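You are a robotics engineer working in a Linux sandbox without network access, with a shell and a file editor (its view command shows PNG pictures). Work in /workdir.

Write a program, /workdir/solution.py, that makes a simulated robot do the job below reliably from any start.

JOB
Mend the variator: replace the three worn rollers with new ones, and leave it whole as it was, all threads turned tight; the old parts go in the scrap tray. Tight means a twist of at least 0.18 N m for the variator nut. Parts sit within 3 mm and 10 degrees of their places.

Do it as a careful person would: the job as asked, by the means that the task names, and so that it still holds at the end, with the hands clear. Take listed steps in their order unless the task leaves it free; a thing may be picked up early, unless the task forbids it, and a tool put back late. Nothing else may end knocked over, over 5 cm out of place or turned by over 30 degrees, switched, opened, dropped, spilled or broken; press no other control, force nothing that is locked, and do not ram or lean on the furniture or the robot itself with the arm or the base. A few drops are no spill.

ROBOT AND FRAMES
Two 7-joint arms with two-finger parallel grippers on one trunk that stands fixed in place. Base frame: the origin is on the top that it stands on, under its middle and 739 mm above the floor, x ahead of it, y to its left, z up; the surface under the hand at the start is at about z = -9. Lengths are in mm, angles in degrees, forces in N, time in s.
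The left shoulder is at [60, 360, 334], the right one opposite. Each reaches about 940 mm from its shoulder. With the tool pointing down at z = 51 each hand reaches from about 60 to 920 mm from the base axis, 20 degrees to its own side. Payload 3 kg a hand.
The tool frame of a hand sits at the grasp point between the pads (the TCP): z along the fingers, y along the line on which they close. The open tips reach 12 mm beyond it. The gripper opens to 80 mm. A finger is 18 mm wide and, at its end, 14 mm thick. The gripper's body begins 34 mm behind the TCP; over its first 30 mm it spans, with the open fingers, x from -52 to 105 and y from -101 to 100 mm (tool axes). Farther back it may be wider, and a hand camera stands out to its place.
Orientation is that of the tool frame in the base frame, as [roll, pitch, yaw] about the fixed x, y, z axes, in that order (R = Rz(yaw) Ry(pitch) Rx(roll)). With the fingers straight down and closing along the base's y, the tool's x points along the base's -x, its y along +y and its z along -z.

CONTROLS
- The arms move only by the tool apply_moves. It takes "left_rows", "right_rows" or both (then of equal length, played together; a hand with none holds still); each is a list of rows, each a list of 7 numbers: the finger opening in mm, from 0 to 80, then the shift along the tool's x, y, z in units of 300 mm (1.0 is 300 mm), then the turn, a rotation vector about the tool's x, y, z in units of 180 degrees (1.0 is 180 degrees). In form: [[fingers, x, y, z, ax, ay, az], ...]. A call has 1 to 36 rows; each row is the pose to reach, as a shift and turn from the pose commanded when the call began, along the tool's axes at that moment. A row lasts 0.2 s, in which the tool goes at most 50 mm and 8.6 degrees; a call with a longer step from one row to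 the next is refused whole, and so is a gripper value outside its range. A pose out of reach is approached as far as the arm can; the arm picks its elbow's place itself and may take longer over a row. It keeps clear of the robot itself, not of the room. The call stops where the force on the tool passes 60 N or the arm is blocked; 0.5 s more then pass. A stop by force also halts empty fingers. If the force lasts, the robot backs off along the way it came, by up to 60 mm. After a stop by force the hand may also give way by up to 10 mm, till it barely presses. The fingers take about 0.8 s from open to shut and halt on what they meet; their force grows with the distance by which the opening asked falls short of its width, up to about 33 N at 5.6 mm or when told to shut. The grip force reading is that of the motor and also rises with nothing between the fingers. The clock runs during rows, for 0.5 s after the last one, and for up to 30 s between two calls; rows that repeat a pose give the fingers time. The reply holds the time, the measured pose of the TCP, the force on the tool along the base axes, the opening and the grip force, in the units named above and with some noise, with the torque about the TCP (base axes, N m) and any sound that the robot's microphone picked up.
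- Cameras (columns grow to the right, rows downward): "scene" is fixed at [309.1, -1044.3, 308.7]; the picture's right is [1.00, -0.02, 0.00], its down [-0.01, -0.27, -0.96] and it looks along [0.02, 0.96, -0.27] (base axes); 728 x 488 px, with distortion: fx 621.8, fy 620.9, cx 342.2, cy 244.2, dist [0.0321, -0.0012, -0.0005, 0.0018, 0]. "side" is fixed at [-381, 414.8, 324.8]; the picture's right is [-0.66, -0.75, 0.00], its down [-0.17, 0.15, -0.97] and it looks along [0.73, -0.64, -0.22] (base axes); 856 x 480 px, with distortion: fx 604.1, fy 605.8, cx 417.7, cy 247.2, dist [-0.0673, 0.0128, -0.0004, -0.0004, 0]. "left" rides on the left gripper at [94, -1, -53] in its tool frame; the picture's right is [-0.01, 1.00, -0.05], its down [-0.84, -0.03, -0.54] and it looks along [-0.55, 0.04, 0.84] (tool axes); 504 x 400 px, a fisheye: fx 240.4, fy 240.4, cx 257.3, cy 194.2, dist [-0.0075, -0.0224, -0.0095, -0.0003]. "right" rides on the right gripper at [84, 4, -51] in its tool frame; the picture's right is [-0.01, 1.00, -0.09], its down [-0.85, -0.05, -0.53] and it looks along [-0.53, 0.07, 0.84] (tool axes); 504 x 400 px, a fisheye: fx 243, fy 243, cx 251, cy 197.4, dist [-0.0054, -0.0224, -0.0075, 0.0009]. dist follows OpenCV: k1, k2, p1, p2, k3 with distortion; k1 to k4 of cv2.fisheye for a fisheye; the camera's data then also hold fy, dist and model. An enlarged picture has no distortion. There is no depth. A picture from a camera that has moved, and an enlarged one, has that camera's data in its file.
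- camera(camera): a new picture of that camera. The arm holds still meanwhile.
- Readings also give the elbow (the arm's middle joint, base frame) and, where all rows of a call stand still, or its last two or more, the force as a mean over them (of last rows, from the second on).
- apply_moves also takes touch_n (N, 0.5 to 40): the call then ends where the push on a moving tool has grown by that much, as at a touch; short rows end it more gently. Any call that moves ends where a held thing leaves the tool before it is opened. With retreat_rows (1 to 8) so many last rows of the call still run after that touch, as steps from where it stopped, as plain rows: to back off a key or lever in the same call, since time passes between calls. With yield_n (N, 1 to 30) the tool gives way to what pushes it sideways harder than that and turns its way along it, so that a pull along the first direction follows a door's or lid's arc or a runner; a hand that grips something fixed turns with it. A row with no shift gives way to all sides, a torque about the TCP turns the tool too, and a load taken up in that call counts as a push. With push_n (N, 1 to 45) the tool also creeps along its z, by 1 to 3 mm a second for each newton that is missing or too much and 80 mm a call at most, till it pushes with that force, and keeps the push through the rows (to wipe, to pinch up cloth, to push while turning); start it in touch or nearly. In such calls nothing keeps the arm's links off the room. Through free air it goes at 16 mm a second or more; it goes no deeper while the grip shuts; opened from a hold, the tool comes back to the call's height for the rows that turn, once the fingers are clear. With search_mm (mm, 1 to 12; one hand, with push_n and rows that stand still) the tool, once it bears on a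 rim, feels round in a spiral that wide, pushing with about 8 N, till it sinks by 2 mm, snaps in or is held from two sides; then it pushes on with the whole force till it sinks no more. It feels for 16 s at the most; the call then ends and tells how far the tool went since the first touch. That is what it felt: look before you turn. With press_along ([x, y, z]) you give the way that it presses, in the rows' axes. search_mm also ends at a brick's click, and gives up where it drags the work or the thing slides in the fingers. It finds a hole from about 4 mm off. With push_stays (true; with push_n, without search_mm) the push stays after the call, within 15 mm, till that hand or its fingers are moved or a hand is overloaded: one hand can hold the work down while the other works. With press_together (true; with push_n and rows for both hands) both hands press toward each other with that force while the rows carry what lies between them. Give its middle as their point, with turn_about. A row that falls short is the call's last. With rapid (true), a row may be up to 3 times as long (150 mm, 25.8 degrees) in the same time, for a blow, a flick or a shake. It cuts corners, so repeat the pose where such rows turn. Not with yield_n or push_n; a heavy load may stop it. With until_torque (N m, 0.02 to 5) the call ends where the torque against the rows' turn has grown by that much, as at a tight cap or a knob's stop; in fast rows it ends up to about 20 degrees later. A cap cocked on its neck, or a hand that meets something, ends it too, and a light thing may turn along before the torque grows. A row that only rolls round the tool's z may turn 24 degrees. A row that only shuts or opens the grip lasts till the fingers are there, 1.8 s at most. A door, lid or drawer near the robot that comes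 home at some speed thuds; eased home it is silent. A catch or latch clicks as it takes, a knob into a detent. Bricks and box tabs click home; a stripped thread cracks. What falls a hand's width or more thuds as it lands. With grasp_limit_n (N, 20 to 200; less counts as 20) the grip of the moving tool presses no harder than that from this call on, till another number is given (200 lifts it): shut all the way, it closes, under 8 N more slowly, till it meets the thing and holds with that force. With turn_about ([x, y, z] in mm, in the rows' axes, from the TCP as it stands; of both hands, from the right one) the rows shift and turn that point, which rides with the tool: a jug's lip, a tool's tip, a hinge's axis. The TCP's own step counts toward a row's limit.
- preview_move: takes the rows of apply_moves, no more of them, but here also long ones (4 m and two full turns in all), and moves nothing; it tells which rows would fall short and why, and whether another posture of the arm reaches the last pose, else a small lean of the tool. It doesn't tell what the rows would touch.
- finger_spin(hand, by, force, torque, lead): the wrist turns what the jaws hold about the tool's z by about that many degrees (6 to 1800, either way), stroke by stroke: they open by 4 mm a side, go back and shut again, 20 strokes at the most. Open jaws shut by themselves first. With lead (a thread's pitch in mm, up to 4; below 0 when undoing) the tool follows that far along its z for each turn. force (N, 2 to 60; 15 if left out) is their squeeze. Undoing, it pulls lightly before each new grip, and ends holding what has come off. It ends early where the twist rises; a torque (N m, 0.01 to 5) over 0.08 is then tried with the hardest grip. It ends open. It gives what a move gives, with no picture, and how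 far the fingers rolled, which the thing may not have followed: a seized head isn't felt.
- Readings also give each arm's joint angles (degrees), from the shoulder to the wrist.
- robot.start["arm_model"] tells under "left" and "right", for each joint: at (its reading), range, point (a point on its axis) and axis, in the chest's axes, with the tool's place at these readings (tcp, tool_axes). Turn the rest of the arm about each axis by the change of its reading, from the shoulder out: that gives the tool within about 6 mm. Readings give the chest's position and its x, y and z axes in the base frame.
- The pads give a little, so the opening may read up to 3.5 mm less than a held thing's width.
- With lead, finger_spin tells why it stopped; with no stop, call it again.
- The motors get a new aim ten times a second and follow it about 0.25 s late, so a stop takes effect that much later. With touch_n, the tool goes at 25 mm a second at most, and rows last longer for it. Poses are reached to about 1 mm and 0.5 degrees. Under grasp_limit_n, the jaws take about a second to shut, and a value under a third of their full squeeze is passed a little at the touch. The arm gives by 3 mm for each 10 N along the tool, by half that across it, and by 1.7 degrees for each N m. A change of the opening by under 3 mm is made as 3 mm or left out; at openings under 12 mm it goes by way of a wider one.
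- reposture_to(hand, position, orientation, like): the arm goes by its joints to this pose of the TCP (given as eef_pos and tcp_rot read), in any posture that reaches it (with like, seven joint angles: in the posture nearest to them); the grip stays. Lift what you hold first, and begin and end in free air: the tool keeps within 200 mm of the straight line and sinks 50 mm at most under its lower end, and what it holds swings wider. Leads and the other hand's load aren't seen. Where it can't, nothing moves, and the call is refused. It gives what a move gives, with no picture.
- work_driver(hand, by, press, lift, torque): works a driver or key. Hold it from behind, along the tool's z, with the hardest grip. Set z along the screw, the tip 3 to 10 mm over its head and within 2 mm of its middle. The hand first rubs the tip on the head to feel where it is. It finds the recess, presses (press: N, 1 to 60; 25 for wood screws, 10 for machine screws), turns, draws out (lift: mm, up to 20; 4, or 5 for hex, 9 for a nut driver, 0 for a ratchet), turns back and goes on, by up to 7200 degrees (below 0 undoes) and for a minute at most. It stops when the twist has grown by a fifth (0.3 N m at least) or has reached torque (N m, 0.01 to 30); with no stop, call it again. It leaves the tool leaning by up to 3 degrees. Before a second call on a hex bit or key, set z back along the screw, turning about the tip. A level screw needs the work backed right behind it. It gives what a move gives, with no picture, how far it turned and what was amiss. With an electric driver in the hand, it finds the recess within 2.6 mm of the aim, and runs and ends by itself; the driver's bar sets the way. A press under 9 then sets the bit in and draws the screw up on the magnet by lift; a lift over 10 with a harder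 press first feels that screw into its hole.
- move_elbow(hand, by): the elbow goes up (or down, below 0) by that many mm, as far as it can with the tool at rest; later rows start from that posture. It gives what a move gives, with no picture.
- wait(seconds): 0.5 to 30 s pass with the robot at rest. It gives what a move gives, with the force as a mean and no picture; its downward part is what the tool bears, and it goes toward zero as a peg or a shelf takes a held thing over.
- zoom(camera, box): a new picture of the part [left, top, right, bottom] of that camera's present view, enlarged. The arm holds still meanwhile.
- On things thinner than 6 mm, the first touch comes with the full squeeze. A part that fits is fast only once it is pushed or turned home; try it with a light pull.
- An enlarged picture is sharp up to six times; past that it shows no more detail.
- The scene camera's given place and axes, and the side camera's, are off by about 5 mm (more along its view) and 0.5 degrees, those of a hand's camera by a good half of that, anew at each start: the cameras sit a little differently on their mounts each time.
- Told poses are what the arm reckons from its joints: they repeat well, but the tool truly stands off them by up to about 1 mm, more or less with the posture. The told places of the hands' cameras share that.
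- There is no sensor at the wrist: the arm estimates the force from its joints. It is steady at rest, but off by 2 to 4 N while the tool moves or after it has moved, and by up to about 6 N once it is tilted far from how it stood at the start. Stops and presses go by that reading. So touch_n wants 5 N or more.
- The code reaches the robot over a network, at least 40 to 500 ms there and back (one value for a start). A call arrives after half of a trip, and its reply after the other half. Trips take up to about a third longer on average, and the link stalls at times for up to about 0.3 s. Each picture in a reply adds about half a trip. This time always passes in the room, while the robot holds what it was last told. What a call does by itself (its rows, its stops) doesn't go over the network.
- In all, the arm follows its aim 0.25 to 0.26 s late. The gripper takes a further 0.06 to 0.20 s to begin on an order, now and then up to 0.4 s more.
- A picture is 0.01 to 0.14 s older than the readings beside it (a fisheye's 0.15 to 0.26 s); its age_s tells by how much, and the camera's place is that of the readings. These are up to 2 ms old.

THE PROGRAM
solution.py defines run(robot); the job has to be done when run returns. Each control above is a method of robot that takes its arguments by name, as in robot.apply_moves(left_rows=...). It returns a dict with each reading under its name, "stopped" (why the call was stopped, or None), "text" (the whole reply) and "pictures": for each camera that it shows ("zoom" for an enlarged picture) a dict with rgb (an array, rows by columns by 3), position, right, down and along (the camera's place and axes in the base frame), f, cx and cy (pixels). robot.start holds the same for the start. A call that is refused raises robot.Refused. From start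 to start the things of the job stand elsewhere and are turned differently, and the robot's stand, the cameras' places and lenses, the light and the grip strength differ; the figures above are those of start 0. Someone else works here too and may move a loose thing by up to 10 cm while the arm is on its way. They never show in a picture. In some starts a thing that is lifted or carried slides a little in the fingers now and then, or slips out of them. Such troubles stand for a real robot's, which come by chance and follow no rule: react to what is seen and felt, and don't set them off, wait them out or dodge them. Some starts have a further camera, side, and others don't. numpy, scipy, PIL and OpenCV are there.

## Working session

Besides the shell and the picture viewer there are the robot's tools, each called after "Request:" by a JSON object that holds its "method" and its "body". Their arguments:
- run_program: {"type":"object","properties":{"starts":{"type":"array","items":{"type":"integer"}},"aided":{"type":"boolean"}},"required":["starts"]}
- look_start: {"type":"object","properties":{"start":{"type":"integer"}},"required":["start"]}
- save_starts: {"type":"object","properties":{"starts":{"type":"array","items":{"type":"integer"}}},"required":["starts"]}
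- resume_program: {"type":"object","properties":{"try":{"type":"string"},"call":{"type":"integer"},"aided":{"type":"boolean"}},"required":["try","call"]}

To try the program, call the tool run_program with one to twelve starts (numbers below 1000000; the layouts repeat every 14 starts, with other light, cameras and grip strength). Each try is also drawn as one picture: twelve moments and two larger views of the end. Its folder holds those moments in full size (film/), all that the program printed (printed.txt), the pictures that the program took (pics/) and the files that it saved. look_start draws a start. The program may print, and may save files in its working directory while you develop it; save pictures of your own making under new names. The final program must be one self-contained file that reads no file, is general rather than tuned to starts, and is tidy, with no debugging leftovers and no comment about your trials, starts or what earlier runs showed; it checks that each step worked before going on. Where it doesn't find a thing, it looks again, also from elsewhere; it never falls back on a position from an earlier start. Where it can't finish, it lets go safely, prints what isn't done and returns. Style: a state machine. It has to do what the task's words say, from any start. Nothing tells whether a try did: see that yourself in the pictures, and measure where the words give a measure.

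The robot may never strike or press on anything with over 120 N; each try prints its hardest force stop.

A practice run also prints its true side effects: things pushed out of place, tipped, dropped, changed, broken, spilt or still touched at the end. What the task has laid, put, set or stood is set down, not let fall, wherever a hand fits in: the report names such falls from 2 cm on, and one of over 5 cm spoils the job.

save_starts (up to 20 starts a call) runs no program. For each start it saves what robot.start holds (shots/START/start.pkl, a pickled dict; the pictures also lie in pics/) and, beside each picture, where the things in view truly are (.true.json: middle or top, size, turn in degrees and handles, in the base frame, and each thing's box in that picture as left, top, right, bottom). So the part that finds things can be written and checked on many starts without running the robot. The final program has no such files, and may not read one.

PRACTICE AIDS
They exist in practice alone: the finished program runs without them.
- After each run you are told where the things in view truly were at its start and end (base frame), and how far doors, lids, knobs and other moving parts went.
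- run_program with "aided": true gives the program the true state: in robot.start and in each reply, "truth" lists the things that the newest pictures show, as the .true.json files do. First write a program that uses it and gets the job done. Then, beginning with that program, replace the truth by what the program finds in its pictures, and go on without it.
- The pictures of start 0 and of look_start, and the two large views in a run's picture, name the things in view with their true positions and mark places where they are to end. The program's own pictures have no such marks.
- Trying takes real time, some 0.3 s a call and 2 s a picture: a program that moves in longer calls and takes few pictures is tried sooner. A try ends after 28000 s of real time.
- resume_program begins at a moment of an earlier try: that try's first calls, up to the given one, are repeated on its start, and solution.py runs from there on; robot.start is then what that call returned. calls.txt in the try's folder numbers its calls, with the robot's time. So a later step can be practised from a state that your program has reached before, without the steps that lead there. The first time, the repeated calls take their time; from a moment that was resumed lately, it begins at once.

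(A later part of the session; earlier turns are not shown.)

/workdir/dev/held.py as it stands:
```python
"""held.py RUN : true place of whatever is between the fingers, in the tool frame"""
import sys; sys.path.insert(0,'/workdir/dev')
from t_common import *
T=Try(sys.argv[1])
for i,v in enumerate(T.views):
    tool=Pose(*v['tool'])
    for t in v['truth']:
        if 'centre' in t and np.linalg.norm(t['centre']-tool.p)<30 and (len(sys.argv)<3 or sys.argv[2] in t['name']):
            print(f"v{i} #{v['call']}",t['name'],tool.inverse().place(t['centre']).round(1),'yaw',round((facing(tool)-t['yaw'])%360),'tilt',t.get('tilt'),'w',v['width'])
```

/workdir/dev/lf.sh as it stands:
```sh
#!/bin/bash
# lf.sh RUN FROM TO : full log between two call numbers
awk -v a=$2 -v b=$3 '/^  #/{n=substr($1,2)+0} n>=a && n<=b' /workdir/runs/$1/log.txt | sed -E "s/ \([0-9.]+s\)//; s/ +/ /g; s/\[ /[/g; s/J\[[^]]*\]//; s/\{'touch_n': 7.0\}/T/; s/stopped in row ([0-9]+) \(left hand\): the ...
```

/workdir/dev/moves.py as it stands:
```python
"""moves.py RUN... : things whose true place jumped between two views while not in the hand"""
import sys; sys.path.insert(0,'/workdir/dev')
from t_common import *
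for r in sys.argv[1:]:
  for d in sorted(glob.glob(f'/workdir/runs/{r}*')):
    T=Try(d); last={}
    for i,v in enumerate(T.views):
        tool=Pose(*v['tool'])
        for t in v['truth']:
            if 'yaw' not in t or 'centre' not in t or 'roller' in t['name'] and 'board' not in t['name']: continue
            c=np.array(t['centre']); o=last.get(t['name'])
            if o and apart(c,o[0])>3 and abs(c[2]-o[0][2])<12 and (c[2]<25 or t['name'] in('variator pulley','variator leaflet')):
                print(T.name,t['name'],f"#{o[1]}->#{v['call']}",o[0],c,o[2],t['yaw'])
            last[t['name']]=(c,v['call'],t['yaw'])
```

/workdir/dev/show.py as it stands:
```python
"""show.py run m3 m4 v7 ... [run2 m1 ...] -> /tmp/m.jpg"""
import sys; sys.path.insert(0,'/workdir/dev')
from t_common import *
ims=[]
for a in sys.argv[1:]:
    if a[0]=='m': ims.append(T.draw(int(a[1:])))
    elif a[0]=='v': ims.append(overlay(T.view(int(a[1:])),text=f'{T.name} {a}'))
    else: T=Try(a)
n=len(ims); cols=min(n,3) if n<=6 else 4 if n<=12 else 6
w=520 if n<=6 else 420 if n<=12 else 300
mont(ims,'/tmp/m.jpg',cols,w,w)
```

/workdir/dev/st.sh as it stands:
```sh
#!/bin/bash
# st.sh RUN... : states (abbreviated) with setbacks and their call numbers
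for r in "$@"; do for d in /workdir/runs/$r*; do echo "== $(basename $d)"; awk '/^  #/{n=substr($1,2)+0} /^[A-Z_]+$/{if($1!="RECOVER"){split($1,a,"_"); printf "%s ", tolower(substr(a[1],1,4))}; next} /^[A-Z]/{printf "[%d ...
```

Request:
{"method": "run_program", "body": {"starts": [0,2,3,11,12,4,5,6], "aided": true}}

```text
start 0: the program ran to its end; ended at 435 s after 294 calls; force stops 0; side effects: none; picture: runs/023_start0/film.png
truly, at the start (base frame, mm): variator pulley middle [221.0, -129.0, 37.0], turned -48.0 degrees; cream roller middle [242.0, -152.0, 35.0], turned -48.0 degrees; cream roller middle [243.0, 121.0, 9.0], turned -177.0 degrees; cream roller middle [227.0, 211.0, 9.0], turned -3.0 degrees; cream roller middle [228.0, 159.0, 9.0], turned -160.0 degrees; ramp plate middle [221.0, -129.0, 50.0], turned -48.0 degrees; starter gear middle [221.0, -129.0, 63.0], turned -48.0 degrees; thick washer middle [221.0, -129.0, 69.0], turned -48.0 degrees; variator nut middle [221.0, -129.0, 76.0], turned -48.0 degrees; worn roller middle [211.0, -159.0, 35.0], turned -108.0 degrees; scrap tray top [370.0, -458.0, -6.0], turned -103.0 degrees; red towel middle [646.0, -456.0, 11.0], its own corners [[659.0, -456.0, -8.0], [536.0, -414.0, -6.0], [621.0, -529.0, -5.0], [717.0, -460.0, -9.0]], 20% lying open; variator leaflet middle [610.0, -95.0, 118.0], turned -78.0 degrees; scrap tray middle [370.0, -458.0, 7.0], turned -103.0 degrees; black rag middle [530.0, 188.0, 8.0], its own corners [[580.0, 234.0, 3.0], [536.0, 219.0, -9.0], [564.0, 198.0, 15.0], [577.0, 185.0, -9.0]], 23% lying open; blue roller board middle [329.0, 138.0, 0.0], turned -76.0 degrees
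truly, at the end (base frame, mm): variator pulley middle [222.0, -128.0, 37.0], turned -47.0 degrees; cream roller middle [243.0, -152.0, 35.0], turned -47.0 degrees; cream roller middle [243.0, 121.0, 9.0], turned -177.0 degrees; cream roller middle [231.0, -98.0, 35.0], turned 73.0 degrees; cream roller middle [227.0, 211.0, 9.0], turned -3.0 degrees; cream roller middle [191.0, -135.0, 35.0], turned -167.0 degrees; cream roller middle [228.0, 159.0, 9.0], turned -160.0 degrees; ramp plate middle [385.0, -72.0, -1.0], turned 20.0 degrees; starter gear middle [335.0, -280.0, -5.0], turned 23.0 degrees; thick washer middle [286.0, -20.0, -7.0], turned -26.0 degrees; variator nut middle [196.0, 5.0, -5.0], turned 20.0 degrees; worn roller middle [374.0, -468.0, 4.0], turned 111.0 degrees; worn roller middle [212.0, -159.0, 35.0], turned -107.0 degrees; worn roller middle [359.0, -427.0, 4.0], turned 111.0 degrees; scrap tray top [370.0, -459.0, -6.0], turned -103.0 degrees; variator leaflet middle [610.0, -95.0, 118.0], turned -78.0 degrees
Not done: the worn rollers are not all in the scrap tray; the new rollers are not all in their seats; not back on the shaft: plate, gear, washer, nut; the nut is not tightened.

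start 2: the program ran to its end; ended at 1026 s after 640 calls; force stops 0; side effects: none; picture: runs/023_start2/film.png
truly, at the start (base frame, mm): variator pulley middle [303.0, -273.0, 37.0], turned -140.0 degrees; cream roller middle [280.0, -293.0, 36.0], turned -140.0 degrees; cream roller middle [247.0, 66.0, 10.0], turned -173.0 degrees; cream roller middle [249.0, 37.0, 10.0], turned -163.0 degrees; cream roller middle [242.0, 112.0, 10.0], turned -173.0 degrees; ramp plate middle [303.0, -273.0, 50.0], turned -140.0 degrees; starter gear middle [303.0, -273.0, 62.0], turned -140.0 degrees; thick washer middle [303.0, -273.0, 69.0], turned -140.0 degrees; variator nut middle [303.0, -273.0, 75.0], turned -140.0 degrees; worn roller middle [309.0, -304.0, 36.0], turned -80.0 degrees; scrap tray top [380.0, -498.0, -4.0], turned -93.0 degrees; variator leaflet middle [586.0, -221.0, 134.0], turned -86.0 degrees; black rag middle [564.0, 69.0, 10.0], its own corners [[620.0, 109.0, 5.0], [574.0, 100.0, -7.0], [599.0, 75.0, 17.0], [611.0, 60.0, -7.0]], 23% lying open; scrap tray middle [380.0, -498.0, 9.0], turned -93.0 degrees; red towel middle [595.0, -585.0, 13.0], its own corners [[608.0, -586.0, -6.0], [491.0, -529.0, -4.0], [561.0, -654.0, -3.0], [665.0, -597.0, -7.0]], 20% lying open; blue roller board middle [329.0, 47.0, 2.0], turned -83.0 degrees
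truly, at the end (base frame, mm): variator pulley middle [305.0, -267.0, 37.0], turned -140.0 degrees; cream roller middle [282.0, -287.0, 36.0], turned -140.0 degrees; cream roller middle [276.0, -256.0, 36.0], turned -20.0 degrees; cream roller middle [334.0, -278.0, 36.0], turned -20.0 degrees; cream roller middle [329.0, -248.0, 36.0], turned 40.0 degrees; cream roller middle [299.0, -237.0, 36.0], turned -80.0 degrees; cream roller middle [310.0, -297.0, 36.0], turned 100.0 degrees; ramp plate middle [305.0, -267.0, 50.0], turned -141.0 degrees; starter gear middle [305.0, -267.0, 62.0], turned -146.0 degrees; thick washer middle [305.0, -267.0, 69.0], turned -146.0 degrees; variator nut middle [305.0, -267.0, 75.0], turned 79.0 degrees; worn roller middle [367.0, -443.0, 3.0], turned -152.0 degrees; worn roller middle [376.0, -508.0, 6.0], turned 111.0 degrees; worn roller middle [348.0, -434.0, 6.0], turned -110.0 degrees; scrap tray top [380.0, -498.0, -4.0], turned -93.0 degrees; blue roller board middle [330.0, 47.0, 2.0], turned -83.0 degrees
Done: the variator is mended.

start 3: the program ran to its end; ended at 1253 s after 988 calls; force stops 1, the hardest at 126 N; side effects: none; picture: runs/023_start3/film.png
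truly, at the start (base frame, mm): variator pulley middle [310.0, -182.0, 44.0], turned -120.0 degrees; cream roller middle [217.0, 185.0, 15.0], turned -162.0 degrees; cream roller middle [201.0, 215.0, 15.0], turned -177.0 degrees; cream roller middle [293.0, -153.0, 42.0], turned 120.0 degrees; cream roller middle [205.0, 116.0, 15.0], turned -177.0 degrees; ramp plate middle [310.0, -182.0, 57.0], turned -120.0 degrees; starter gear middle [310.0, -182.0, 70.0], turned -120.0 degrees; thick washer middle [310.0, -182.0, 77.0], turned -120.0 degrees; variator nut middle [310.0, -182.0, 84.0], turned -120.0 degrees; scrap tray top [384.0, -371.0, 1.0], turned -70.0 degrees; variator leaflet middle [592.0, -64.0, 131.0], turned -84.0 degrees; red towel middle [618.0, -441.0, 17.0], its own corners [[632.0, -440.0, -3.0], [508.0, -400.0, 0.0], [594.0, -514.0, 1.0], [690.0, -444.0, -3.0]], 20% lying open; scrap tray middle [384.0, -371.0, 15.0], turned -70.0 degrees; black rag middle [498.0, 202.0, 13.0], its own corners [[549.0, 250.0, 9.0], [504.0, 234.0, -3.0], [532.0, 213.0, 20.0], [546.0, 200.0, -3.0]], 23% lying open; blue roller board middle [288.0, 139.0, 6.0], turned -87.0 degrees
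truly, at the end (base frame, mm): variator pulley middle [339.0, -155.0, 44.0], turned -120.0 degrees; cream roller middle [356.0, -126.0, 42.0], turned -120.0 degrees; cream roller middle [307.0, -154.0, 42.0], turned 0.0 degrees; cream roller middle [323.0, -126.0, 42.0], turned 120.0 degrees; cream roller middle [356.0, -183.0, 42.0], turned 120.0 degrees; ramp plate middle [340.0, -155.0, 57.0], turned -120.0 degrees; starter gear middle [339.0, -155.0, 70.0], turned -110.0 degrees; thick washer middle [341.0, -121.0, 58.0], turned -124.0 degrees; variator nut middle [357.0, -13.0, 1.0], turned 140.0 degrees; worn roller middle [386.0, -380.0, 11.0], turned 114.0 degrees; worn roller middle [393.0, -405.0, 11.0], turned 114.0 degrees; worn roller middle [378.0, -351.0, 11.0], turned 113.0 degrees; scrap tray top [384.0, -373.0, 1.0], turned -70.0 degrees; scrap tray middle [384.0, -373.0, 15.0], turned -70.0 degrees; variator leaflet middle [709.0, -31.0, 131.0], turned -129.0 degrees; blue roller board middle [288.0, 139.0, 6.0], turned -87.0 degrees
Not done: not back on the shaft: washer, nut; the nut is not tightened.

start 11: the program ran to its end; ended at 1001 s after 551 calls; force stops 0; side effects: none; picture: runs/023_start11/film.png
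truly, at the start (base frame, mm): variator pulley middle [160.0, -135.0, 40.0], turned -87.0 degrees; cream roller middle [212.0, 229.0, 13.0], turned -175.0 degrees; cream roller middle [216.0, 182.0, 13.0], turned -175.0 degrees; cream roller middle [201.0, 138.0, 13.0], turned -170.0 degrees; ramp plate middle [160.0, -135.0, 53.0], turned -87.0 degrees; starter gear middle [160.0, -135.0, 65.0], turned -87.0 degrees; thick washer middle [160.0, -135.0, 72.0], turned -87.0 degrees; variator nut middle [160.0, -135.0, 81.0], turned 43.0 degrees; scrap tray top [355.0, -344.0, -1.0], turned -91.0 degrees; variator leaflet middle [589.0, -73.0, 132.0], turned -88.0 degrees; scrap tray middle [355.0, -344.0, 12.0], turned -91.0 degrees; black rag middle [543.0, 209.0, 12.0], its own corners [[595.0, 254.0, 7.0], [550.0, 240.0, -5.0], [577.0, 218.0, 19.0], [591.0, 204.0, -5.0]], 23% lying open; red towel middle [639.0, -439.0, 15.0], its own corners [[652.0, -439.0, -4.0], [530.0, -393.0, -2.0], [611.0, -510.0, -1.0], [710.0, -444.0, -4.0]], 20% lying open
truly, at the end (base frame, mm): variator pulley middle [158.0, -134.0, 40.0], turned -87.0 degrees; cream roller middle [159.0, -165.0, 38.0], turned -87.0 degrees; cream roller middle [132.0, -151.0, 38.0], turned 33.0 degrees; cream roller middle [184.0, -118.0, 38.0], turned 33.0 degrees; cream roller middle [157.0, -104.0, 38.0], turned -87.0 degrees; cream roller middle [130.0, -120.0, 38.0], turned 153.0 degrees; cream roller middle [185.0, -148.0, 38.0], turned 153.0 degrees; ramp plate middle [158.0, -134.0, 53.0], turned -88.0 degrees; starter gear middle [158.0, -134.0, 65.0], turned -93.0 degrees; thick washer middle [158.0, -134.0, 72.0], turned -93.0 degrees; variator nut middle [158.0, -134.0, 78.0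], turned 19.0 degrees; worn roller middle [354.0, -382.0, 8.0], turned 113.0 degrees; worn roller middle [354.0, -348.0, 8.0], turned 113.0 degrees; worn roller middle [354.0, -321.0, 8.0], turned 113.0 degrees; scrap tray top [355.0, -344.0, -1.0], turned -91.0 degrees; scrap tray middle [355.0, -344.0, 12.0], turned -91.0 degrees
Done: the variator is mended.

start 12: the program ran to its end; ended at 793 s after 556 calls; force stops 0; side effects: none; picture: runs/023_start12/film.png
truly, at the start (base frame, mm): variator pulley middle [280.0, -88.0, 42.0], turned -117.0 degrees; cream roller middle [240.0, 260.0, 16.0], turned 166.0 degrees; cream roller middle [229.0, 215.0, 16.0], turned -10.0 degrees; cream roller middle [251.0, 305.0, 16.0], turned 166.0 degrees; ramp plate middle [280.0, -88.0, 55.0], turned -117.0 degrees; starter gear middle [280.0, -88.0, 67.0], turned -117.0 degrees; thick washer middle [280.0, -88.0, 74.0], turned -117.0 degrees; variator nut middle [280.0, -88.0, 83.0], turned 170.0 degrees; scrap tray top [324.0, -326.0, 2.0], turned -64.0 degrees; variator leaflet middle [603.0, -18.0, 122.0], turned -94.0 degrees; black rag middle [544.0, 287.0, 15.0], its own corners [[600.0, 326.0, 10.0], [554.0, 317.0, -1.0], [579.0, 293.0, 22.0], [590.0, 277.0, -1.0]], 23% lying open; red towel middle [568.0, -367.0, 18.0], its own corners [[581.0, -369.0, -1.0], [465.0, -310.0, 1.0], [533.0, -436.0, 2.0], [638.0, -381.0, -1.0]], 20% lying open; blue roller board middle [310.0, 214.0, 7.0], turned -104.0 degrees; scrap tray middle [324.0, -326.0, 15.0], turned -64.0 degrees
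truly, at the end (base frame, mm): variator pulley middle [279.0, -88.0, 42.0], turned -117.0 degrees; cream roller middle [266.0, -116.0, 41.0], turned -117.0 degrees; cream roller middle [296.0, -114.0, 41.0], turned -57.0 degrees; cream roller middle [294.0, -61.0, 41.0], turned -117.0 degrees; cream roller middle [310.0, -87.0, 41.0], turned 3.0 degrees; cream roller middle [262.0, -63.0, 41.0], turned 124.0 degrees; cream roller middle [249.0, -90.0, 41.0], turned 3.0 degrees; ramp plate middle [279.0, -89.0, 55.0], turned -117.0 degrees; starter gear middle [279.0, -89.0, 67.0], turned -122.0 degrees; thick washer middle [280.0, -89.0, 74.0], turned -126.0 degrees; variator nut middle [279.0, -88.0, 80.0], turned -1.0 degrees; worn roller middle [311.0, -298.0, 11.0], turned 111.0 degrees; worn roller middle [337.0, -356.0, 11.0], turned 110.0 degrees; worn roller middle [323.0, -329.0, 11.0], turned 111.0 degrees; scrap tray top [324.0, -327.0, 2.0], turned -65.0 degrees; scrap tray middle [324.0, -327.0, 15.0], turned -65.0 degrees
Done: the variator is mended.

start 4: the program ran to its end; ended at 1809 s after 1102 calls; force stops 0; side effects: none; picture: runs/023_start4/film.png
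truly, at the start (base frame, mm): variator pulley middle [358.0, -187.0, 39.0], turned -60.0 degrees; cream roller middle [374.0, -215.0, 37.0], turned -60.0 degrees; cream roller middle [168.0, 120.0, 11.0], turned -170.0 degrees; cream roller middle [172.0, 155.0, 11.0], turned -170.0 degrees; cream roller middle [189.0, 59.0, 11.0], turned -170.0 degrees; ramp plate middle [358.0, -187.0, 52.0], turned -60.0 degrees; starter gear middle [358.0, -187.0, 64.0], turned -60.0 degrees; thick washer middle [358.0, -187.0, 71.0], turned -60.0 degrees; variator nut middle [358.0, -187.0, 81.0], turned -147.0 degrees; scrap tray top [390.0, -472.0, -4.0], turned -53.0 degrees; variator leaflet middle [586.0, -125.0, 130.0], turned -79.0 degrees; scrap tray middle [390.0, -472.0, 10.0], turned -53.0 degrees; red towel middle [621.0, -460.0, 13.0], its own corners [[634.0, -459.0, -7.0], [508.0, -428.0, -4.0], [603.0, -535.0, -4.0], [693.0, -457.0, -7.0]], 20% lying open; black rag middle [450.0, 172.0, 9.0], its own corners [[497.0, 223.0, 5.0], [453.0, 204.0, -7.0], [483.0, 185.0, 16.0], [498.0, 173.0, -7.0]], 23% lying open
truly, at the end (base frame, mm): variator pulley middle [359.0, -187.0, 39.0], turned -60.0 degrees; cream roller middle [375.0, -215.0, 37.0], turned -60.0 degrees; cream roller middle [391.0, -187.0, 37.0], turned 0.0 degrees; cream roller middle [183.0, -103.0, 2.0], turned -70.0 degrees; cream roller middle [343.0, -160.0, 37.0], turned -60.0 degrees; cream roller middle [375.0, -159.0, 37.0], turned -120.0 degrees; cream roller middle [343.0, -215.0, 37.0], turned -120.0 degrees; ramp plate middle [255.0, -76.0, 0.0], turned -106.0 degrees; starter gear middle [213.0, 31.0, 5.0], turned -96.0 degrees; thick washer middle [322.0, 15.0, 3.0], turned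 -101.0 degrees; variator nut middle [348.0, -61.0, -3.0], turned -100.0 degrees; worn roller middle [385.0, -430.0, 6.0], turned 111.0 degrees; worn roller middle [392.0, -449.0, 6.0], turned 111.0 degrees; worn roller middle [375.0, -457.0, 6.0], turned 112.0 degrees; scrap tray top [392.0, -476.0, -4.0], turned -53.0 degrees; blue roller board middle [267.0, 93.0, 2.0], turned -80.0 degrees
Not done: the new rollers are not all in their seats; not back on the shaft: plate, gear, washer, nut; the nut is not tightened.

start 5: the program ran to its end; ended at 1032 s after 601 calls; force stops 0; side effects: none; picture: runs/023_start5/film.png
truly, at the start (base frame, mm): variator pulley middle [342.0, -175.0, 44.0], turned -77.0 degrees; cream roller middle [197.0, 239.0, 16.0], turned -171.0 degrees; cream roller middle [205.0, 190.0, 16.0], turned 5.0 degrees; cream roller middle [213.0, 142.0, 16.0], turned -173.0 degrees; ramp plate middle [342.0, -175.0, 58.0], turned -77.0 degrees; starter gear middle [342.0, -175.0, 71.0], turned -77.0 degrees; thick washer middle [342.0, -175.0, 78.0], turned -77.0 degrees; variator nut middle [342.0, -175.0, 85.0], turned -77.0 degrees; scrap tray top [441.0, -347.0, 1.0], turned -74.0 degrees; variator leaflet middle [631.0, -64.0, 139.0], turned -84.0 degrees; scrap tray middle [441.0, -347.0, 13.0], turned -74.0 degrees; red towel middle [666.0, -385.0, 17.0], its own corners [[679.0, -384.0, -2.0], [555.0, -345.0, 0.0], [642.0, -458.0, 1.0], [737.0, -387.0, -2.0]], 20% lying open
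truly, at the end (base frame, mm): variator pulley middle [344.0, -172.0, 44.0], turned -77.0 degrees; cream roller middle [351.0, -204.0, 43.0], turned -77.0 degrees; cream roller middle [313.0, -162.0, 42.0], turned -17.0 degrees; cream roller middle [368.0, -149.0, 43.0], turned 44.0 degrees; cream roller middle [337.0, -140.0, 43.0], turned 103.0 degrees; cream roller middle [375.0, -181.0, 43.0], turned 163.0 degrees; cream roller middle [321.0, -194.0, 42.0], turned -137.0 degrees; ramp plate middle [344.0, -172.0, 58.0], turned -77.0 degrees; starter gear middle [344.0, -171.0, 71.0], turned -66.0 degrees; thick washer middle [344.0, -171.0, 78.0], turned -81.0 degrees; variator nut middle [344.0, -172.0, 85.0], turned 87.0 degrees; worn roller middle [449.0, -373.0, 11.0], turned 118.0 degrees; worn roller middle [440.0, -343.0, 11.0], turned 119.0 degrees; worn roller middle [432.0, -316.0, 11.0], turned 119.0 degrees; scrap tray top [442.0, -349.0, 1.0], turned -74.0 degrees; scrap tray middle [442.0, -349.0, 13.0], turned -74.0 degrees
Done: the variator is mended.

start 6: the program ran to its end; ended at 927 s after 590 calls; force stops 0; side effects: none; picture: runs/023_start6/film.png
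truly, at the start (base frame, mm): variator pulley middle [221.0, -147.0, 38.0], turned -124.0 degrees; cream roller middle [203.0, -174.0, 36.0], turned -124.0 degrees; cream roller middle [231.0, 233.0, 10.0], turned -160.0 degrees; cream roller middle [243.0, 273.0, 10.0], turned -177.0 degrees; cream roller middle [254.0, 162.0, 10.0], turned 176.0 degrees; ramp plate middle [221.0, -147.0, 51.0], turned -124.0 degrees; starter gear middle [221.0, -147.0, 64.0], turned -124.0 degrees; thick washer middle [221.0, -147.0, 70.0], turned -124.0 degrees; variator nut middle [221.0, -147.0, 80.0], turned 135.0 degrees; worn roller middle [235.0, -176.0, 36.0], turned -64.0 degrees; scrap tray top [386.0, -321.0, -5.0], turned -85.0 degrees; scrap tray middle [386.0, -321.0, 9.0], turned -85.0 degrees; red towel middle [607.0, -418.0, 12.0], its own corners [[620.0, -418.0, -8.0], [499.0, -371.0, -5.0], [579.0, -489.0, -4.0], [678.0, -425.0, -8.0]], 20% lying open; variator leaflet middle [616.0, -42.0, 128.0], turned -89.0 degrees; black rag middle [522.0, 231.0, 8.0], its own corners [[575.0, 275.0, 4.0], [529.0, 262.0, -8.0], [556.0, 240.0, 16.0], [569.0, 226.0, -8.0]], 23% lying open; blue roller board middle [334.0, 199.0, 1.0], turned -84.0 degrees
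truly, at the end (base frame, mm): variator pulley middle [225.0, -145.0, 38.0], turned -124.0 degrees; cream roller middle [208.0, -172.0, 36.0], turned -124.0 degrees; cream roller middle [243.0, -118.0, 36.0], turned -124.0 degrees; cream roller middle [257.0, -148.0, 36.0], turned -4.0 degrees; cream roller middle [193.0, -144.0, 36.0], turned -4.0 degrees; cream roller middle [211.0, -117.0, 36.0], turned 116.0 degrees; cream roller middle [240.0, -174.0, 36.0], turned 116.0 degrees; ramp plate middle [225.0, -145.0, 51.0], turned -124.0 degrees; starter gear middle [225.0, -145.0, 64.0], turned -114.0 degrees; thick washer middle [225.0, -145.0, 70.0], turned -124.0 degrees; variator nut middle [225.0, -145.0, 77.0], turned -92.0 degrees; worn roller middle [385.0, -324.0, 5.0], turned 116.0 degrees; worn roller middle [389.0, -354.0, 5.0], turned 115.0 degrees; worn roller middle [384.0, -299.0, 5.0], turned 116.0 degrees; scrap tray top [386.0, -321.0, -5.0], turned -85.0 degrees; scrap tray middle [386.0, -321.0, 9.0], turned -85.0 degrees
Done: the variator is mended.
```

```bash
cd /workdir
sed -i 's/meas surv undo lay take lay take lay take lay insp find/meas surv find undo lay take lay take lay take lay insp/' dev/st.sh; sed -i "s|s/the //g'|s/the //g; s/extr scra extr scra extr scra/3X/; s/hunt fetc seat insp fetc seat insp fetc seat insp/3S/; s/fetc put fetc put fetc put/3P/; s/fetc star run tigh/N/'|" dev/st.sh; dev/st.sh 023 | cut -c1-1300; python3 dev/moves.py 023
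```

```text
== 023_start0
… extr scra extr scra extr [221 EXTRACT: left arm does not reach [ 213. -156.  126.]] slid extr [238 EXTRACT: left arm does not reach [ 213. -156.  126.]] slid extr [255 EXTRACT: left arm does not reach [ 213. -156.  126.]] slid extr [272 EXTRACT: left arm does not reach [ 213. -156.  126.]] slid extr [289 EXTRACT: left arm does not reach [ 213. -156.  126.]] [294 Not done: worn rollers are not all in scrap tray; new rollers are not all in their seats; not back on shaft: plate, gear, washer, nut; nut is not tightened.] 
== 023_start11
… 3X 3S 3P N slid [551 Done: variator is mended.] 
== 023_start12
… 3X 3S 3P fetc star run [468 RUN_DOWN_NUT: fingers missed nut] run tigh [556 Done: variator is mended.] 
== 023_start2
make surv slid meas surv find undo lay take lay take lay take lay [173 LAY_DOWN: place for plate is not flat] [175 RECOVER: left arm was held up] [176 The plate was dropped.] hunt insp 3X hunt fetc seat insp fetc lay fetc seat insp fetc seat insp 3P N [591 TIGHTEN: nut is not tight yet] tigh slid [640 Done: variator is mended.] 
== 023_start3
… 3X hunt fetc seat insp fetc lay fetc seat insp fetc lay fetc seat insp 3P [478 PUT_ON: washer does not go into its place] put [506 PUT_ON: washer does not go into its place] lay fetc put [528 PUT_ON: left arm was held up] [529 The washer was dropped.] hunt [598 HUNT: washer is not in sight] hunt [667 HUNT: washer is not in sight] hunt fetc [735 FETCH: washer is not where it was] hunt [806 HUNT: washer is not in sight] hunt fetc [840 FETCH: left arm was held up] fetc [846 FETCH: washer is not where it was] hunt [914 HUNT: washer is not in sight] hunt [983 HUNT: washer is not in sight] [988 Not done: not back on shaft: washer, nut; nut is not tightened.] 
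== 023_start4
make surv meas surv find undo lay take lay [118 LAY_DOWN: place for washer is not flat] lay take lay take lay insp extr scra extr scra [204 SCRAP: roller does not get down into tray] scra extr scra hunt fetc seat insp fetc lay [285 LAY_DOWN: place for new roller is not flat] lay fetc seat insp fetc lay fetc lay fetc lay fetc lay fetc lay fetc lay fetc lay fetc lay fetc lay fetc lay fetc lay fetc lay fetc lay fetc lay fetc lay fetc lay fetc lay fetc lay fetc lay fetc lay fetc lay fetc lay fetc lay fetc lay fetc lay fetc lay fetc lay fetc lay fetc lay fetc lay fetc lay fetc lay fetc lay fetc lay fetc lay fetc lay fetc lay fetc lay fetc lay fetc lay fetc lay fetc lay fetc [1102 Not done: new rollers are not all in their seats; not back on shaft: plate, gear, washer, nut; nut is not tightened.] 
== 023_start5
make surv slid [17 SLIDE_NEAR: left arm was held up] [20 RECOVER: left arm was held up] surv slid [38 SLIDE_NEAR: left arm was held up] surv meas surv find undo lay take lay take lay take lay insp 3X 3S 3P fetc star run [521 RUN_DOWN_NUT: fingers missed nut] run tigh [601 Done: variator is mended.] 
== 023_start6
… 3X 3S 3P fetc star run [482 RUN_DOWN_NUT: fingers missed nut] run tigh slid [590 Done: variator is mended.] 
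023_start11 variator pulley #10->#21 [ 160. -135.   40.] [259. -75.  40.] -87.0 -86.0
023_start11 variator pulley #537->#546 [259. -74.  40.] [ 158. -134.   40.] -87.0 -87.0
023_start2 variator pulley #10->#21 [ 303. -273.   37.] [ 370. -199.   37.] -140.0 -140.0
023_start2 variator pulley #626->#635 [ 373. -200.   37.] [ 305. -267.   37.] -140.0 -140.0
023_start3 variator pulley #10->#19 [ 310. -182.   44.] [ 340. -152.   44.] -120.0 -120.0
023_start3 variator leaflet #729->#735 [592. -64. 131.] [656. -59. 131.] -84.0 -98.0
023_start3 variator leaflet #838->#846 [656. -59. 131.] [725. -28. 136.] -98.0 -126.0
023_start3 variator leaflet #846->#851 [725. -28. 136.] [709. -31. 131.] -126.0 -129.0
023_start6 variator pulley #11->#21 [ 221. -147.   38.] [271. -84.  38.] -124.0 -124.0
023_start6 variator pulley #577->#585 [268. -82.  38.] [ 225. -145.   38.] -124.0 -124.0
```

```bash
cd /workdir && awk '/^  #/{n=substr($1,2)+0} n>=205 && n<=221' runs/023_start0/log.txt | sed -E 's/ +/ /g; s/F\[[^]]*\]//; s/ Mz[-0-9.]+//; s/ t[0-9.]+//' | cut -c1-170; echo; dev/lf.sh 023_start12 462 470 | sed -E 's/ t[0-9.]+//';  dev/lf.sh 023_start6 479 483 | sed -E 's/ t[0-9.]+//'; dev/lf.sh 023_start5 518 522 | sed -E 's/ t[0-9.]+//'
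```

```text
 #205 l apply2 [ 370.1 -459.8 23.4] y110.9 l36.1 w20.1  J[63, 83, 11, 44, -21, 19, -170] 
 #206 l apply5 [ 371. -459.6 69.9] y111.0 l36.1 w20.1  J[62, 74, 12, 53, -22, 18, -169] 
EXTRACT
 #207 preview: row 2, 3, 4, 5 (row 2: the arm would meet the other arm; short by 68.0 mm and 28.0 degrees; another
 #208 l apply14 [ 370.2 -160.5 190.2] y111.0 l36.0 w20.1  J[30, 19, 23, 135, -32, -8, -167] 
 #209 l repos0 [ 300.1 -156.4 190.5] y-106.7 l28.0 w20.1  J[74, 26, -4, 102, -15, 75, -30] 
 #210 preview: row 1, 2, 3 (row 1: the arm would meet the other arm; short by 24.0 mm and 0.0 degrees; another
 #211 l repos0 [ 300.5 -155.6 189.3] y-106.8 l-0.2 w20.1  J[57, 14, 8, 122, -2, 43, -40] 
 #212 preview: row 1, 2, 3 (row 1: the arm would meet the other arm; short by 16.0 mm and 4.0 degrees; another
 #213 reposture_to REFUSED it found no way there; nothing moved
 #214 l repos0 [ 299.9 -155.4 189. ] y-110.0 l0.0 w20.1  J[57, 14, 8, 123, -3, 43, -43] 
 #215 reposture_to REFUSED it found no way there; nothing moved
 #216 l repos0 [ 300. -155.9 189.9] y-106.5 l-0.3 w20.1  J[89, 16, -24, 122, 10, 44, -48] 
 #217 preview: row 1, 2, 3 (row 1: the arm would meet the other arm; short by 16.0 mm and 4.0 degrees; another
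 #218 l repos0 [ 300.2 -156. 189.8] y-106.8 l27.9 w20.1  J[52, 28, 20, 102, -25, 78, -23] 
 #219 preview: row 1, 2, 3 (row 1: the arm would meet the other arm; short by 24.0 mm and 0.0 degrees; another
 #220 l repos0 [ 300.3 -156. 189.7] y-106.9 l0.1 w20.1  J[38, 16, 28, 122, -11, 44, -34] 
 #221 preview: row 1, 2, 3 (row 1: the arm would meet the other arm; short by 15.0 mm and 4.0 degrees; another
EXTRACT: the left arm does not reach [ 213. -156. 126.]
RECOVER

 #462 a2 [279.8 -88.4 99.1] y33.7 l-0.2 w25.7 F[-2.1 0.7 0.3] Mz0.03  
 #463 a2 [280. -87.4 99.3] y33.7 l-0.2 w17.2 F[-1.1 0.1 0.8] Mz0.06  
 #464 a12 [279.1 -87.7 98.1] y170.6 l0.0 w17.2 F[-0.6 0.1 0.6] Mz0.03  {'until_torque': 0.3} 
 #465 a2 [279. -87.7 98.1] y170.7 l0.0 w26.1 F[-0.8 -0.8 0.8] Mz0.06  
 #466 a12 [279.4 -88. 98.2] y34.2 l0.0 w26.1 F[-1.4 1.3 -0.4] Mz-0.03  
 #467 a2 [279.8 -87.9 98.3] y33.8 l-0.0 w26.1 F[-1.3 1.3 -0.1] Mz-0.03  
 #468 a2 [279.7 -87.7 98.2] y33.8 l0.0 w18.7 F[-1.4 2. 0.2] Mz0.04  
RUN_DOWN_NUT: the fingers missed the nut
RECOVER
 #469 a2 [279.7 -87.7 98.6] y33.8 l-0.0 w16.8 F[-1.8 2.4 1.3] Mz-0.07  
 #470 a2 [279.7 -87.7 98.6] y33.8 l0.0 w23.8 F[-1.9 1.1 0.1] Mz-0.04  
 #479 a2 [268.8 -82.2 94.7] y156.3 l0.1 w26.4 F[-0.2 1.7 0.8] Mz-0.11  
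 #480 a12 [269.2 -82. 94.2] y28.1 l-0.1 w26.4 F[1.1 -0.1 1.4] Mz-0.05  
 #481 a2 [268.3 -83.1 94.8] y27.7 l-0.1 w26.4 F[0.4 -0.3 1.4] Mz-0.01  
 #482 a2 [268.1 -82.6 94.6] y27.7 l-0.1 w19.4 F[0. 2.4 1.5] Mz0.02  
RUN_DOWN_NUT: the fingers missed the nut
RECOVER
 #483 a2 [268.1 -82.6 94.6] y27.7 l-0.1 w19.4 F[-0.1 2.5 1.4] Mz0.03  
 #518 a2 [343.6 -170.9 100.5] y140.0 l-0.2 w27.8 F[1.1 -0.6 0.4] Mz-0.07  
 #519 a12 [344.1 -171.1 100.4] y13.5 l-0.1 w27.8 F[1.4 -1. -0.2] Mz0.03  
 #520 a2 [343.7 -171.3 100.5] y13.0 l-0.1 w27.8 F[1.4 -1.1 -0.3] Mz0.02  
 #521 a2 [343.7 -171.1 100.5] y13.0 l-0.1 w19.7 F[1.2 0.3 0.1] Mz0.05  
RUN_DOWN_NUT: the fingers missed the nut
RECOVER
 #522 a2 [343.7 -171.1 100.5] y13.0 l-0.1 w19.7 F[1.2 0.4 0. ] Mz0.05  
```

```bash
cd /workdir && sed -i 's|s/ l apply/ a/;|s/ l apply/ a/; s/ t[0-9.]+ / /;|' dev/lf.sh; dev/lf.sh 023_start3 438 480 | sed -E 's/ Mz[-0-9.]+//'; dev/lf.sh 023_start3 514 530 | sed -E 's/ Mz[-0-9.]+//'; python3 dev/held.py 023_start3 washer
```

```text
 #438 v66 m83 lying<fetch 0.87 at [340.2 62.2 5.7] off [0.3 0.1 0. ] yaw -100.5 tilt 0.0
 #439 a2 [340.6 62.4 68. ] y-69.8 l-0.1 w35.4 F[-1.2 1.7 0.7]  
 #440 a3 [339.9 62.4 41.1] y-69.3 l0.2 w35.4 F[-0.9 1.7 0. ]  
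 #441 a6 [340.2 61.7 32.6] y-69.8 l-0.3 w35.4 F[0.1 1.6 0.3]  T 
 #442 a5 [340.8 61.9 26.5] y-69.7 l0.1 w35.4 F[-0.5 1.9 0.3]  T 
 #443 a6 [340.2 62.4 19. ] y-69.2 l-0.3 w35.4 F[-1.1 2.4 0.2]  T 
 #444 a2 [340.1 62.4 19. ] y-69.2 l-0.3 w25.2 F[-1. 2.4 0.3]  
 #445 a6 [339.6 62.1 48.3] y-69.3 l-0.3 w25.2 F[0. 1.4 -0.5]  
PUT_ON
 #447 a13 [339.8 -152.2 130.8] y-89.5 l0.3 w25.2 F[-0.1 2.5 0. ]  
 #448 v67 m84 variator<visit_shaft 0.82 at [339.5 -151.9 -2.9] off [-0.1 0.2 0.3] yaw -119.7 tilt 0.1
 #449 v68 m85 load<line_up 0.94 at [340. -150.1 117.5] off [0.2 2.2 0. ] yaw -121.9 tilt 2.5
 #450 a2 [339.6 -153.7 118.3] y-89.0 l-2.3 w25.2 F[-0.1 2.4 -0.1]  
 #451 a3 [339.1 -153.7 113.6] y-89.5 l-2.0 w25.2 F[0.3 1.8 0. ]  T 
 #452 a3 [338.8 -153.9 110.6] y-89.5 l-1.9 w25.2 F[-0.5 2.3 0.3]  T 
 #453 a3 [339.6 -153.4 106.8] y-89.0 l-2.6 w25.2 F[-0.3 2.2 -0.9]  T 
 #454 a3 [339.2 -153.5 106.4] y-89.0 l-2.0 w25.2 F[-0.4 2.1 -0.1]  T STOP3
 #455 a2 [339.5 -151.7 111. ] y-89.5 l-2.7 w25.2 F[-0.5 2.1 -0.9]  
 #456 a3 [338.5 -151.7 107.8] y-89.5 l-2.0 w25.2 F[-0.8 2. -0.5]  T 
 #457 a3 [339.6 -151.8 103.5] y-89.0 l-2.0 w25.2 F[-1.9 2.9 -0.5]  T 
 #458 a3 [339.5 -151.9 99.4] y-89.0 l-1.9 w25.2 F[-1.8 4.3 -0.6]  T 
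 #459 a2 [339.4 -152.2 98.7] y-89.5 l-2.2 w25.2 F[-1. 8.4 0.3]  
 #460 a2 [339.4 -152.8 97.3] y-89.4 l-2.2 w25.2 F[-1.4 7.4 0.6]  T 
 #461 a3 [338.9 -154.7 93.2] y-89.4 l-2.3 w25.2 F[1.3 4.9 0.2]  T 
 #462 a3 [338.9 -154.5 90.5] y-89.5 l-2.4 w25.2 F[-0.2 2. -0.3]  T STOP3
 #463 a2 [338.8 -154.2 95.2] y-90.0 l-2.4 w25.2 F[-0.6 2.1 -1.1]  
 #464 a2 [339.4 -153.3 92.5] y-90.0 l-2.0 w25.2 F[-0.5 1.5 -1.3]  T 
 #465 a3 [339.6 -153.4 90. ] y-90.5 l-2.1 w25.2 F[0. 1.2 0. ]  T 
 #466 a3 [339.2 -154.3 89.7] y-90.5 l-2.4 w25.2 F[0.1 1.2 -1.1]  T STOP3
 #467 a2 [339.2 -153.4 94.8] y-88.1 l-2.1 w25.2 F[-0.4 1.6 -1. ]  
 #468 a2 [339. -153.4 91.8] y-88.1 l-1.9 w25.2 F[-1.1 1.9 -0.6]  T 
 #469 a2 [339.1 -153.6 89.9] y-88.7 l-2.4 w25.2 F[-0.8 1.2 0.8]  T 
 #470 a3 [339.3 -153.7 90. ] y-88.1 l-2.1 w25.2 F[-0.7 1.9 0.9]  T STOP3
 #471 a2 [339.7 -153.6 95.1] y-91.4 l-2.3 w25.2 F[-0.8 1.9 0. ]  
 #472 a2 [338.8 -153.4 92. ] y-91.4 l-2.4 w25.2 F[-0.1 1.1 -0.3]  T 
 #473 a2 [339.8 -154.1 89.7] y-91.4 l-1.8 w25.2 F[-1.1 1.4 2.5]  T 
 #474 a3 [339.6 -153.9 89.6] y-91.3 l-2.2 w25.2 F[-0.8 1.7 -0.2]  T STOP3
 #475 a2 [339.4 -153.7 95.1] y-87.2 l-2.2 w25.2 F[-1.5 1.7 -1.4]  
 #476 a3 [339. -153.4 91.2] y-87.2 l-2.2 w25.2 F[-1.3 2.6 -0.4]  T 
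 #477 a2 [339.2 -153.5 89.9] y-87.2 l-1.9 w25.2 F[-0.5 1.8 -0.1]  T 
 #478 a3 [339.3 -154.2 89.7] y-87.2 l-2.3 w25.2 F[-0.7 2.4 0.1]  T STOP3
PUT_ON: the washer does not go into its place
RECOVER
 #479 a2 [339.3 -154.1 89.7] y-87.2 l-2.3 w25.2 F[-0.8 2.4 0.1]  
 #480 a9 [339.2 -153.8 131.5] y-87.2 l-2.3 w25.2 F[-0.6 1.7 -0.7]  
PUT_ON
 #514 a5 [340.2 61.4 76.2] y-70.1 l-3.7 w34.3 F[-1.6 1.6 -0.7]  
 #515 v71 m88 lying<lay_down 0.84 at [340.4 59.8 5.7] off [-0.1 -2.1 -0. ] yaw -102.8 tilt 0.0
FETCH
 #517 a8 [340.5 59.8 69.2] y-70.0 l-0.1 w34.3 F[-0.7 1.3 -0.5]  
 #518 a2 [340.6 59.9 69.1] y-70.0 l-0.1 w34.3 F[-0.7 1.4 -0.6]  
 #519 v72 m89 lying<fetch 0.90 at [340.4 60.2 5.7] off [-0. 0.3 0. ] yaw -102.3 tilt 0.0
 #520 a2 [340.6 59.8 69.1] y-70.0 l-0.1 w34.3 F[-0.7 1.4 -0.6]  
 #521 a3 [340.7 59.8 40.5] y-70.0 l-0.1 w34.3 F[-1.3 0.7 -1.2]  
 #522 a5 [340.4 60. 33.1] y-70.5 l-0.1 w34.3 F[-1. 1.4 0.8]  T 
 #523 a5 [340.8 60.3 26.2] y-70.4 l0.2 w34.3 F[-0.4 1.7 -0.1]  T 
 #524 a6 [340.8 60.5 18.7] y-70.4 l-0.2 w34.3 F[-0.6 2.3 -0.6]  T 
 #525 a2 [340.8 60.4 18.8] y-69.9 l-0.2 w25.2 F[-0.3 2.6 -0.4]  
 #526 a6 [340. 60.3 48.7] y-70.0 l-0.2 w25.2 F[-1.6 1.7 -0.8]  
PUT_ON
 #528 a13 [338.2 -153.5 131.2] y-89.2 l0.4 w0.0 F[-0.6 2.1 1.2]  stopped in row 12 (left hand): the held thing left the tool; the commanded 
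PUT_ON: the left arm was held up
RECOVER
 #529 a2 [338.2 -153.2 131.1] y-89.2 l0.4 w0.0 F[-0.9 2.1 0.9]  
The washer was dropped.
 #530 a2 [338.2 -153.2 131.1] y-89.2 l0.4 w6.0 F[-0.9 2.1 0.8]  
v67 #448 thick washer [ 0.1  0.2 12.8] yaw 36 tilt 1 w 25.2
v68 #449 thick washer [ 0.1  0.2 12.8] yaw 36 tilt 1 w 25.2
v69 #483 thick washer [ 0.4  0.4 12.7] yaw 36 tilt 2 w 25.2
v70 #484 thick washer [ 0.4  0.4 12.7] yaw 36 tilt 2 w 25.2
```

```bash
cd /workdir && dev/lf.sh 023_start3 482 486 | grep load; dev/lf.sh 023_start2 165 184 | sed -E 's/ Mz[-0-9.]+//'; echo;  dev/lf.sh 023_start4 115 119 | sed -E 's/ Mz[-0-9.]+//'; dev/lf.sh 023_start4 200 205 | sed -E 's/ Mz[-0-9.]+//'; dev/lf.sh 023_start4 283 286 | sed -E 's/ Mz[-0-9.]+//'; echo; dev/lf.sh 023_start5 8 21 | sed -E 's/ Mz[-0-9.]+//'; python3 dev/show.py 023_start3 m85 m87 m83
```

```text
 #484 v70 m87 load<line_up 0.96 at [339.6 -149.7 118.4] off [-0.2 -0.3 -0.1] yaw -122.9 tilt 4.0
 #165 a3 [370.6 -199.7 71.2] y-103.8 l0.2 w34.2 F[2.3 -1.1 0.5]  T 
 #166 a4 [370.2 -199.1 66.8] y-103.8 l-0.4 w34.2 F[2.1 -1.4 1.4]  T 
 #167 a3 [370.9 -198.8 61.7] y-104.4 l0.2 w34.2 F[0.8 -3.3 1.1]  T 
 #168 a2 [370.8 -198.8 61.8] y-104.3 l0.2 w24.7 F[1. -3.3 1.3]  
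 #169 a10 [370.6 -199.2 111.6] y-104.3 l0.2 w24.7 F[1.9 0. -1.3]  
LAY_DOWN
 #171 a11 [228.1 -121.7 52.1] y-69.7 l0.3 w24.4 F[1.7 -1.2 -1.3]  
 #172 a3 [227.9 -121.2 35.7] y-70.1 l-0.1 w24.4 F[1.7 -2. 0.8]  
 #173 a19 [228.1 -121.5 18.2] y-70.1 l-0.1 w24.4 F[1.5 0.3 2.3]  T STOP15
LAY_DOWN: the place for the plate is not flat
RECOVER
 #174 a2 [228.1 -121.6 18.2] y-70.1 l-0.1 w24.4 F[1.7 -0.5 1.6]  
 #175 a20 [228.6 -121.8 50. ] y-70.0 l-0.1 w0.0 F[0.9 -0.7 -1.3]  stopped in row 6 (left hand): the held thing left the tool; the commanded p 
RECOVER: the left arm was held up
RECOVER
 #176 a2 [228.4 -121.6 49.9] y-70.1 l-0.1 w0.0 F[0.7 -0.9 -1.1]  
The plate was dropped.
 #177 a2 [228.5 -121.6 49.8] y-70.1 l-0.1 w6.0 F[0.6 -0.9 -1.1]  
 #178 a15 [228.8 -121.2 128.4] y-70.1 l-0.1 w6.0 F[1.6 -2.4 -0.3]  
HUNT
 #180 a9 [370.3 -199.9 128. ] y-109.5 l0.2 w6.0 F[-1.2 -1.5 0.6]  
 #181 v25 m23 variator<visit_shaft 0.78 at [370.7 -199.3 -7.2] off [0.1 0.1 -0.5] yaw -139.8 tilt 0.1
 #182 v26 m24 on_shaft<hunt 0.14 at [370.6 -198.2 43.1] off [-0.1 0.8 -0. ] yaw -139.8 tilt 0.0
 on shaft plate -1.1
 #183 a2 [370.2 -199.9 128. ] y-109.5 l0.2 w79.8 F[-1.2 -1.5 0.5]  

 #116 a17 [424. -56.8 45.2] y-114.6 l-0.2 w25.3 F[-0.1 -1. 0.9]  
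 #117 a3 [424. -57.8 29.8] y-115.2 l-0.2 w25.3 F[0.7 -1.2 1.4]  
 #118 a19 [423.5 -58.1 24.3] y-115.3 l0.1 w25.3 F[0.3 -1.2 -0.2]  T STOP6
LAY_DOWN: the place for the washer is not flat
RECOVER
 #119 a2 [423.5 -58.2 24.3] y-115.2 l0.1 w25.3 F[-0.3 -0.7 -0.4]  
 #201 a14 [383. -424.1 126.3] y111.9 l35.6 w13.2 F[-0.7 -1.5 1.1]  
 #202 v28 m29 tray<scrap 0.91 at [385.3 -479.6 -37.8] off [-4.3 -6.9 -21. ] yaw 127.0 tilt 1.2
 #203 a6 [383. -427.7 65.8] y111.3 l36.1 w13.2 F[1.1 -2.5 2.2]  
 #204 a31 [384.2 -428.5 43.8] y111.4 l36.6 w13.2 F[0.1 -1.8 1.9]  T STOP21
SCRAP: the roller does not get down into the tray
RECOVER
 #205 a2 [384.3 -428.4 43.9] y111.4 l36.1 w13.2 F[-0.8 -1.1 1.6]  
 #283 a16 [410.4 -20.3 52.3] y-25.0 l25.1 w18.0 F[1.2 -1.2 0. ]  
 #284 a3 [411.5 -20.7 35.9] y-25.0 l25.0 w18.0 F[0.9 -1.2 0.4]  
 #285 a19 [411.4 -20.1 17.2] y-24.8 l24.7 w18.0 F[0.1 0.3 0.2]  T STOP15
LAY_DOWN: the place for the new roller is not flat
RECOVER
 #286 a2 [411.2 -20.3 17.5] y-24.7 l25.1 w18.0 F[-1.2 -0.2 1.2]  

 #9 a16 [340.2 -174.8 130.6] y-46.8 l-0.1 w79.9 F[0.3 -1.4 0.6]  
 #10 v3 m2 variator<visit_shaft 0.72 at [342.4 -173.4 -4.3] off [-0.3 3. 8.1] yaw -76.8 tilt 0.1
 #11 a2 [340.2 -174.8 130.7] y-46.8 l-0.1 w61.0 F[0.2 -1.4 0.6]  
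 #12 a2 [343. -173.4 118.5] y-46.8 l-0.1 w61.0 F[-0.2 -0.8 2.2]  
 #13 a36 [341.9 -173.7 67.5] y-46.8 l-0.1 w61.0 F[-1.6 1.5 4.9]  T 
 #14 a8 [341.8 -173.8 67.5] y-46.8 l-0.1 w61.0 F[-0.7 -0.6 1.2]  T STOP3
 #15 a2 [341.8 -173.6 69.9] y-46.8 l-0.1 w61.0 F[-0.1 -0.4 0.7]  
 #16 a2 [341.6 -174. 70. ] y-46.9 l0.2 w38.4 F[-0.2 -0.6 0.3]  
 #17 a4 [341.9 -173.8 70. ] y-47.0 l0.3 w38.4 F[-19.2 -3.8 2.2]  
SLIDE_NEAR: the left arm was held up
RECOVER
 #18 a2 [342. -173.8 70. ] y-47.0 l0.3 w38.4 F[-19.1 -3.8 2.3]  
 #19 a2 [341.9 -173.9 69.9] y-47.0 l0.3 w45.6 F[-0.2 -0.5 0.2]  
 #20 a12 [350.8 -170.3 130.2] y-46.6 l0.3 w45.6 F[-0.6 0.5 0.9]  
RECOVER: the left arm was held up
RECOVER
 #21 a2 [350.8 -170.3 130.1] y-46.6 l0.3 w45.6 F[-0.7 0.5 0.9]  
```

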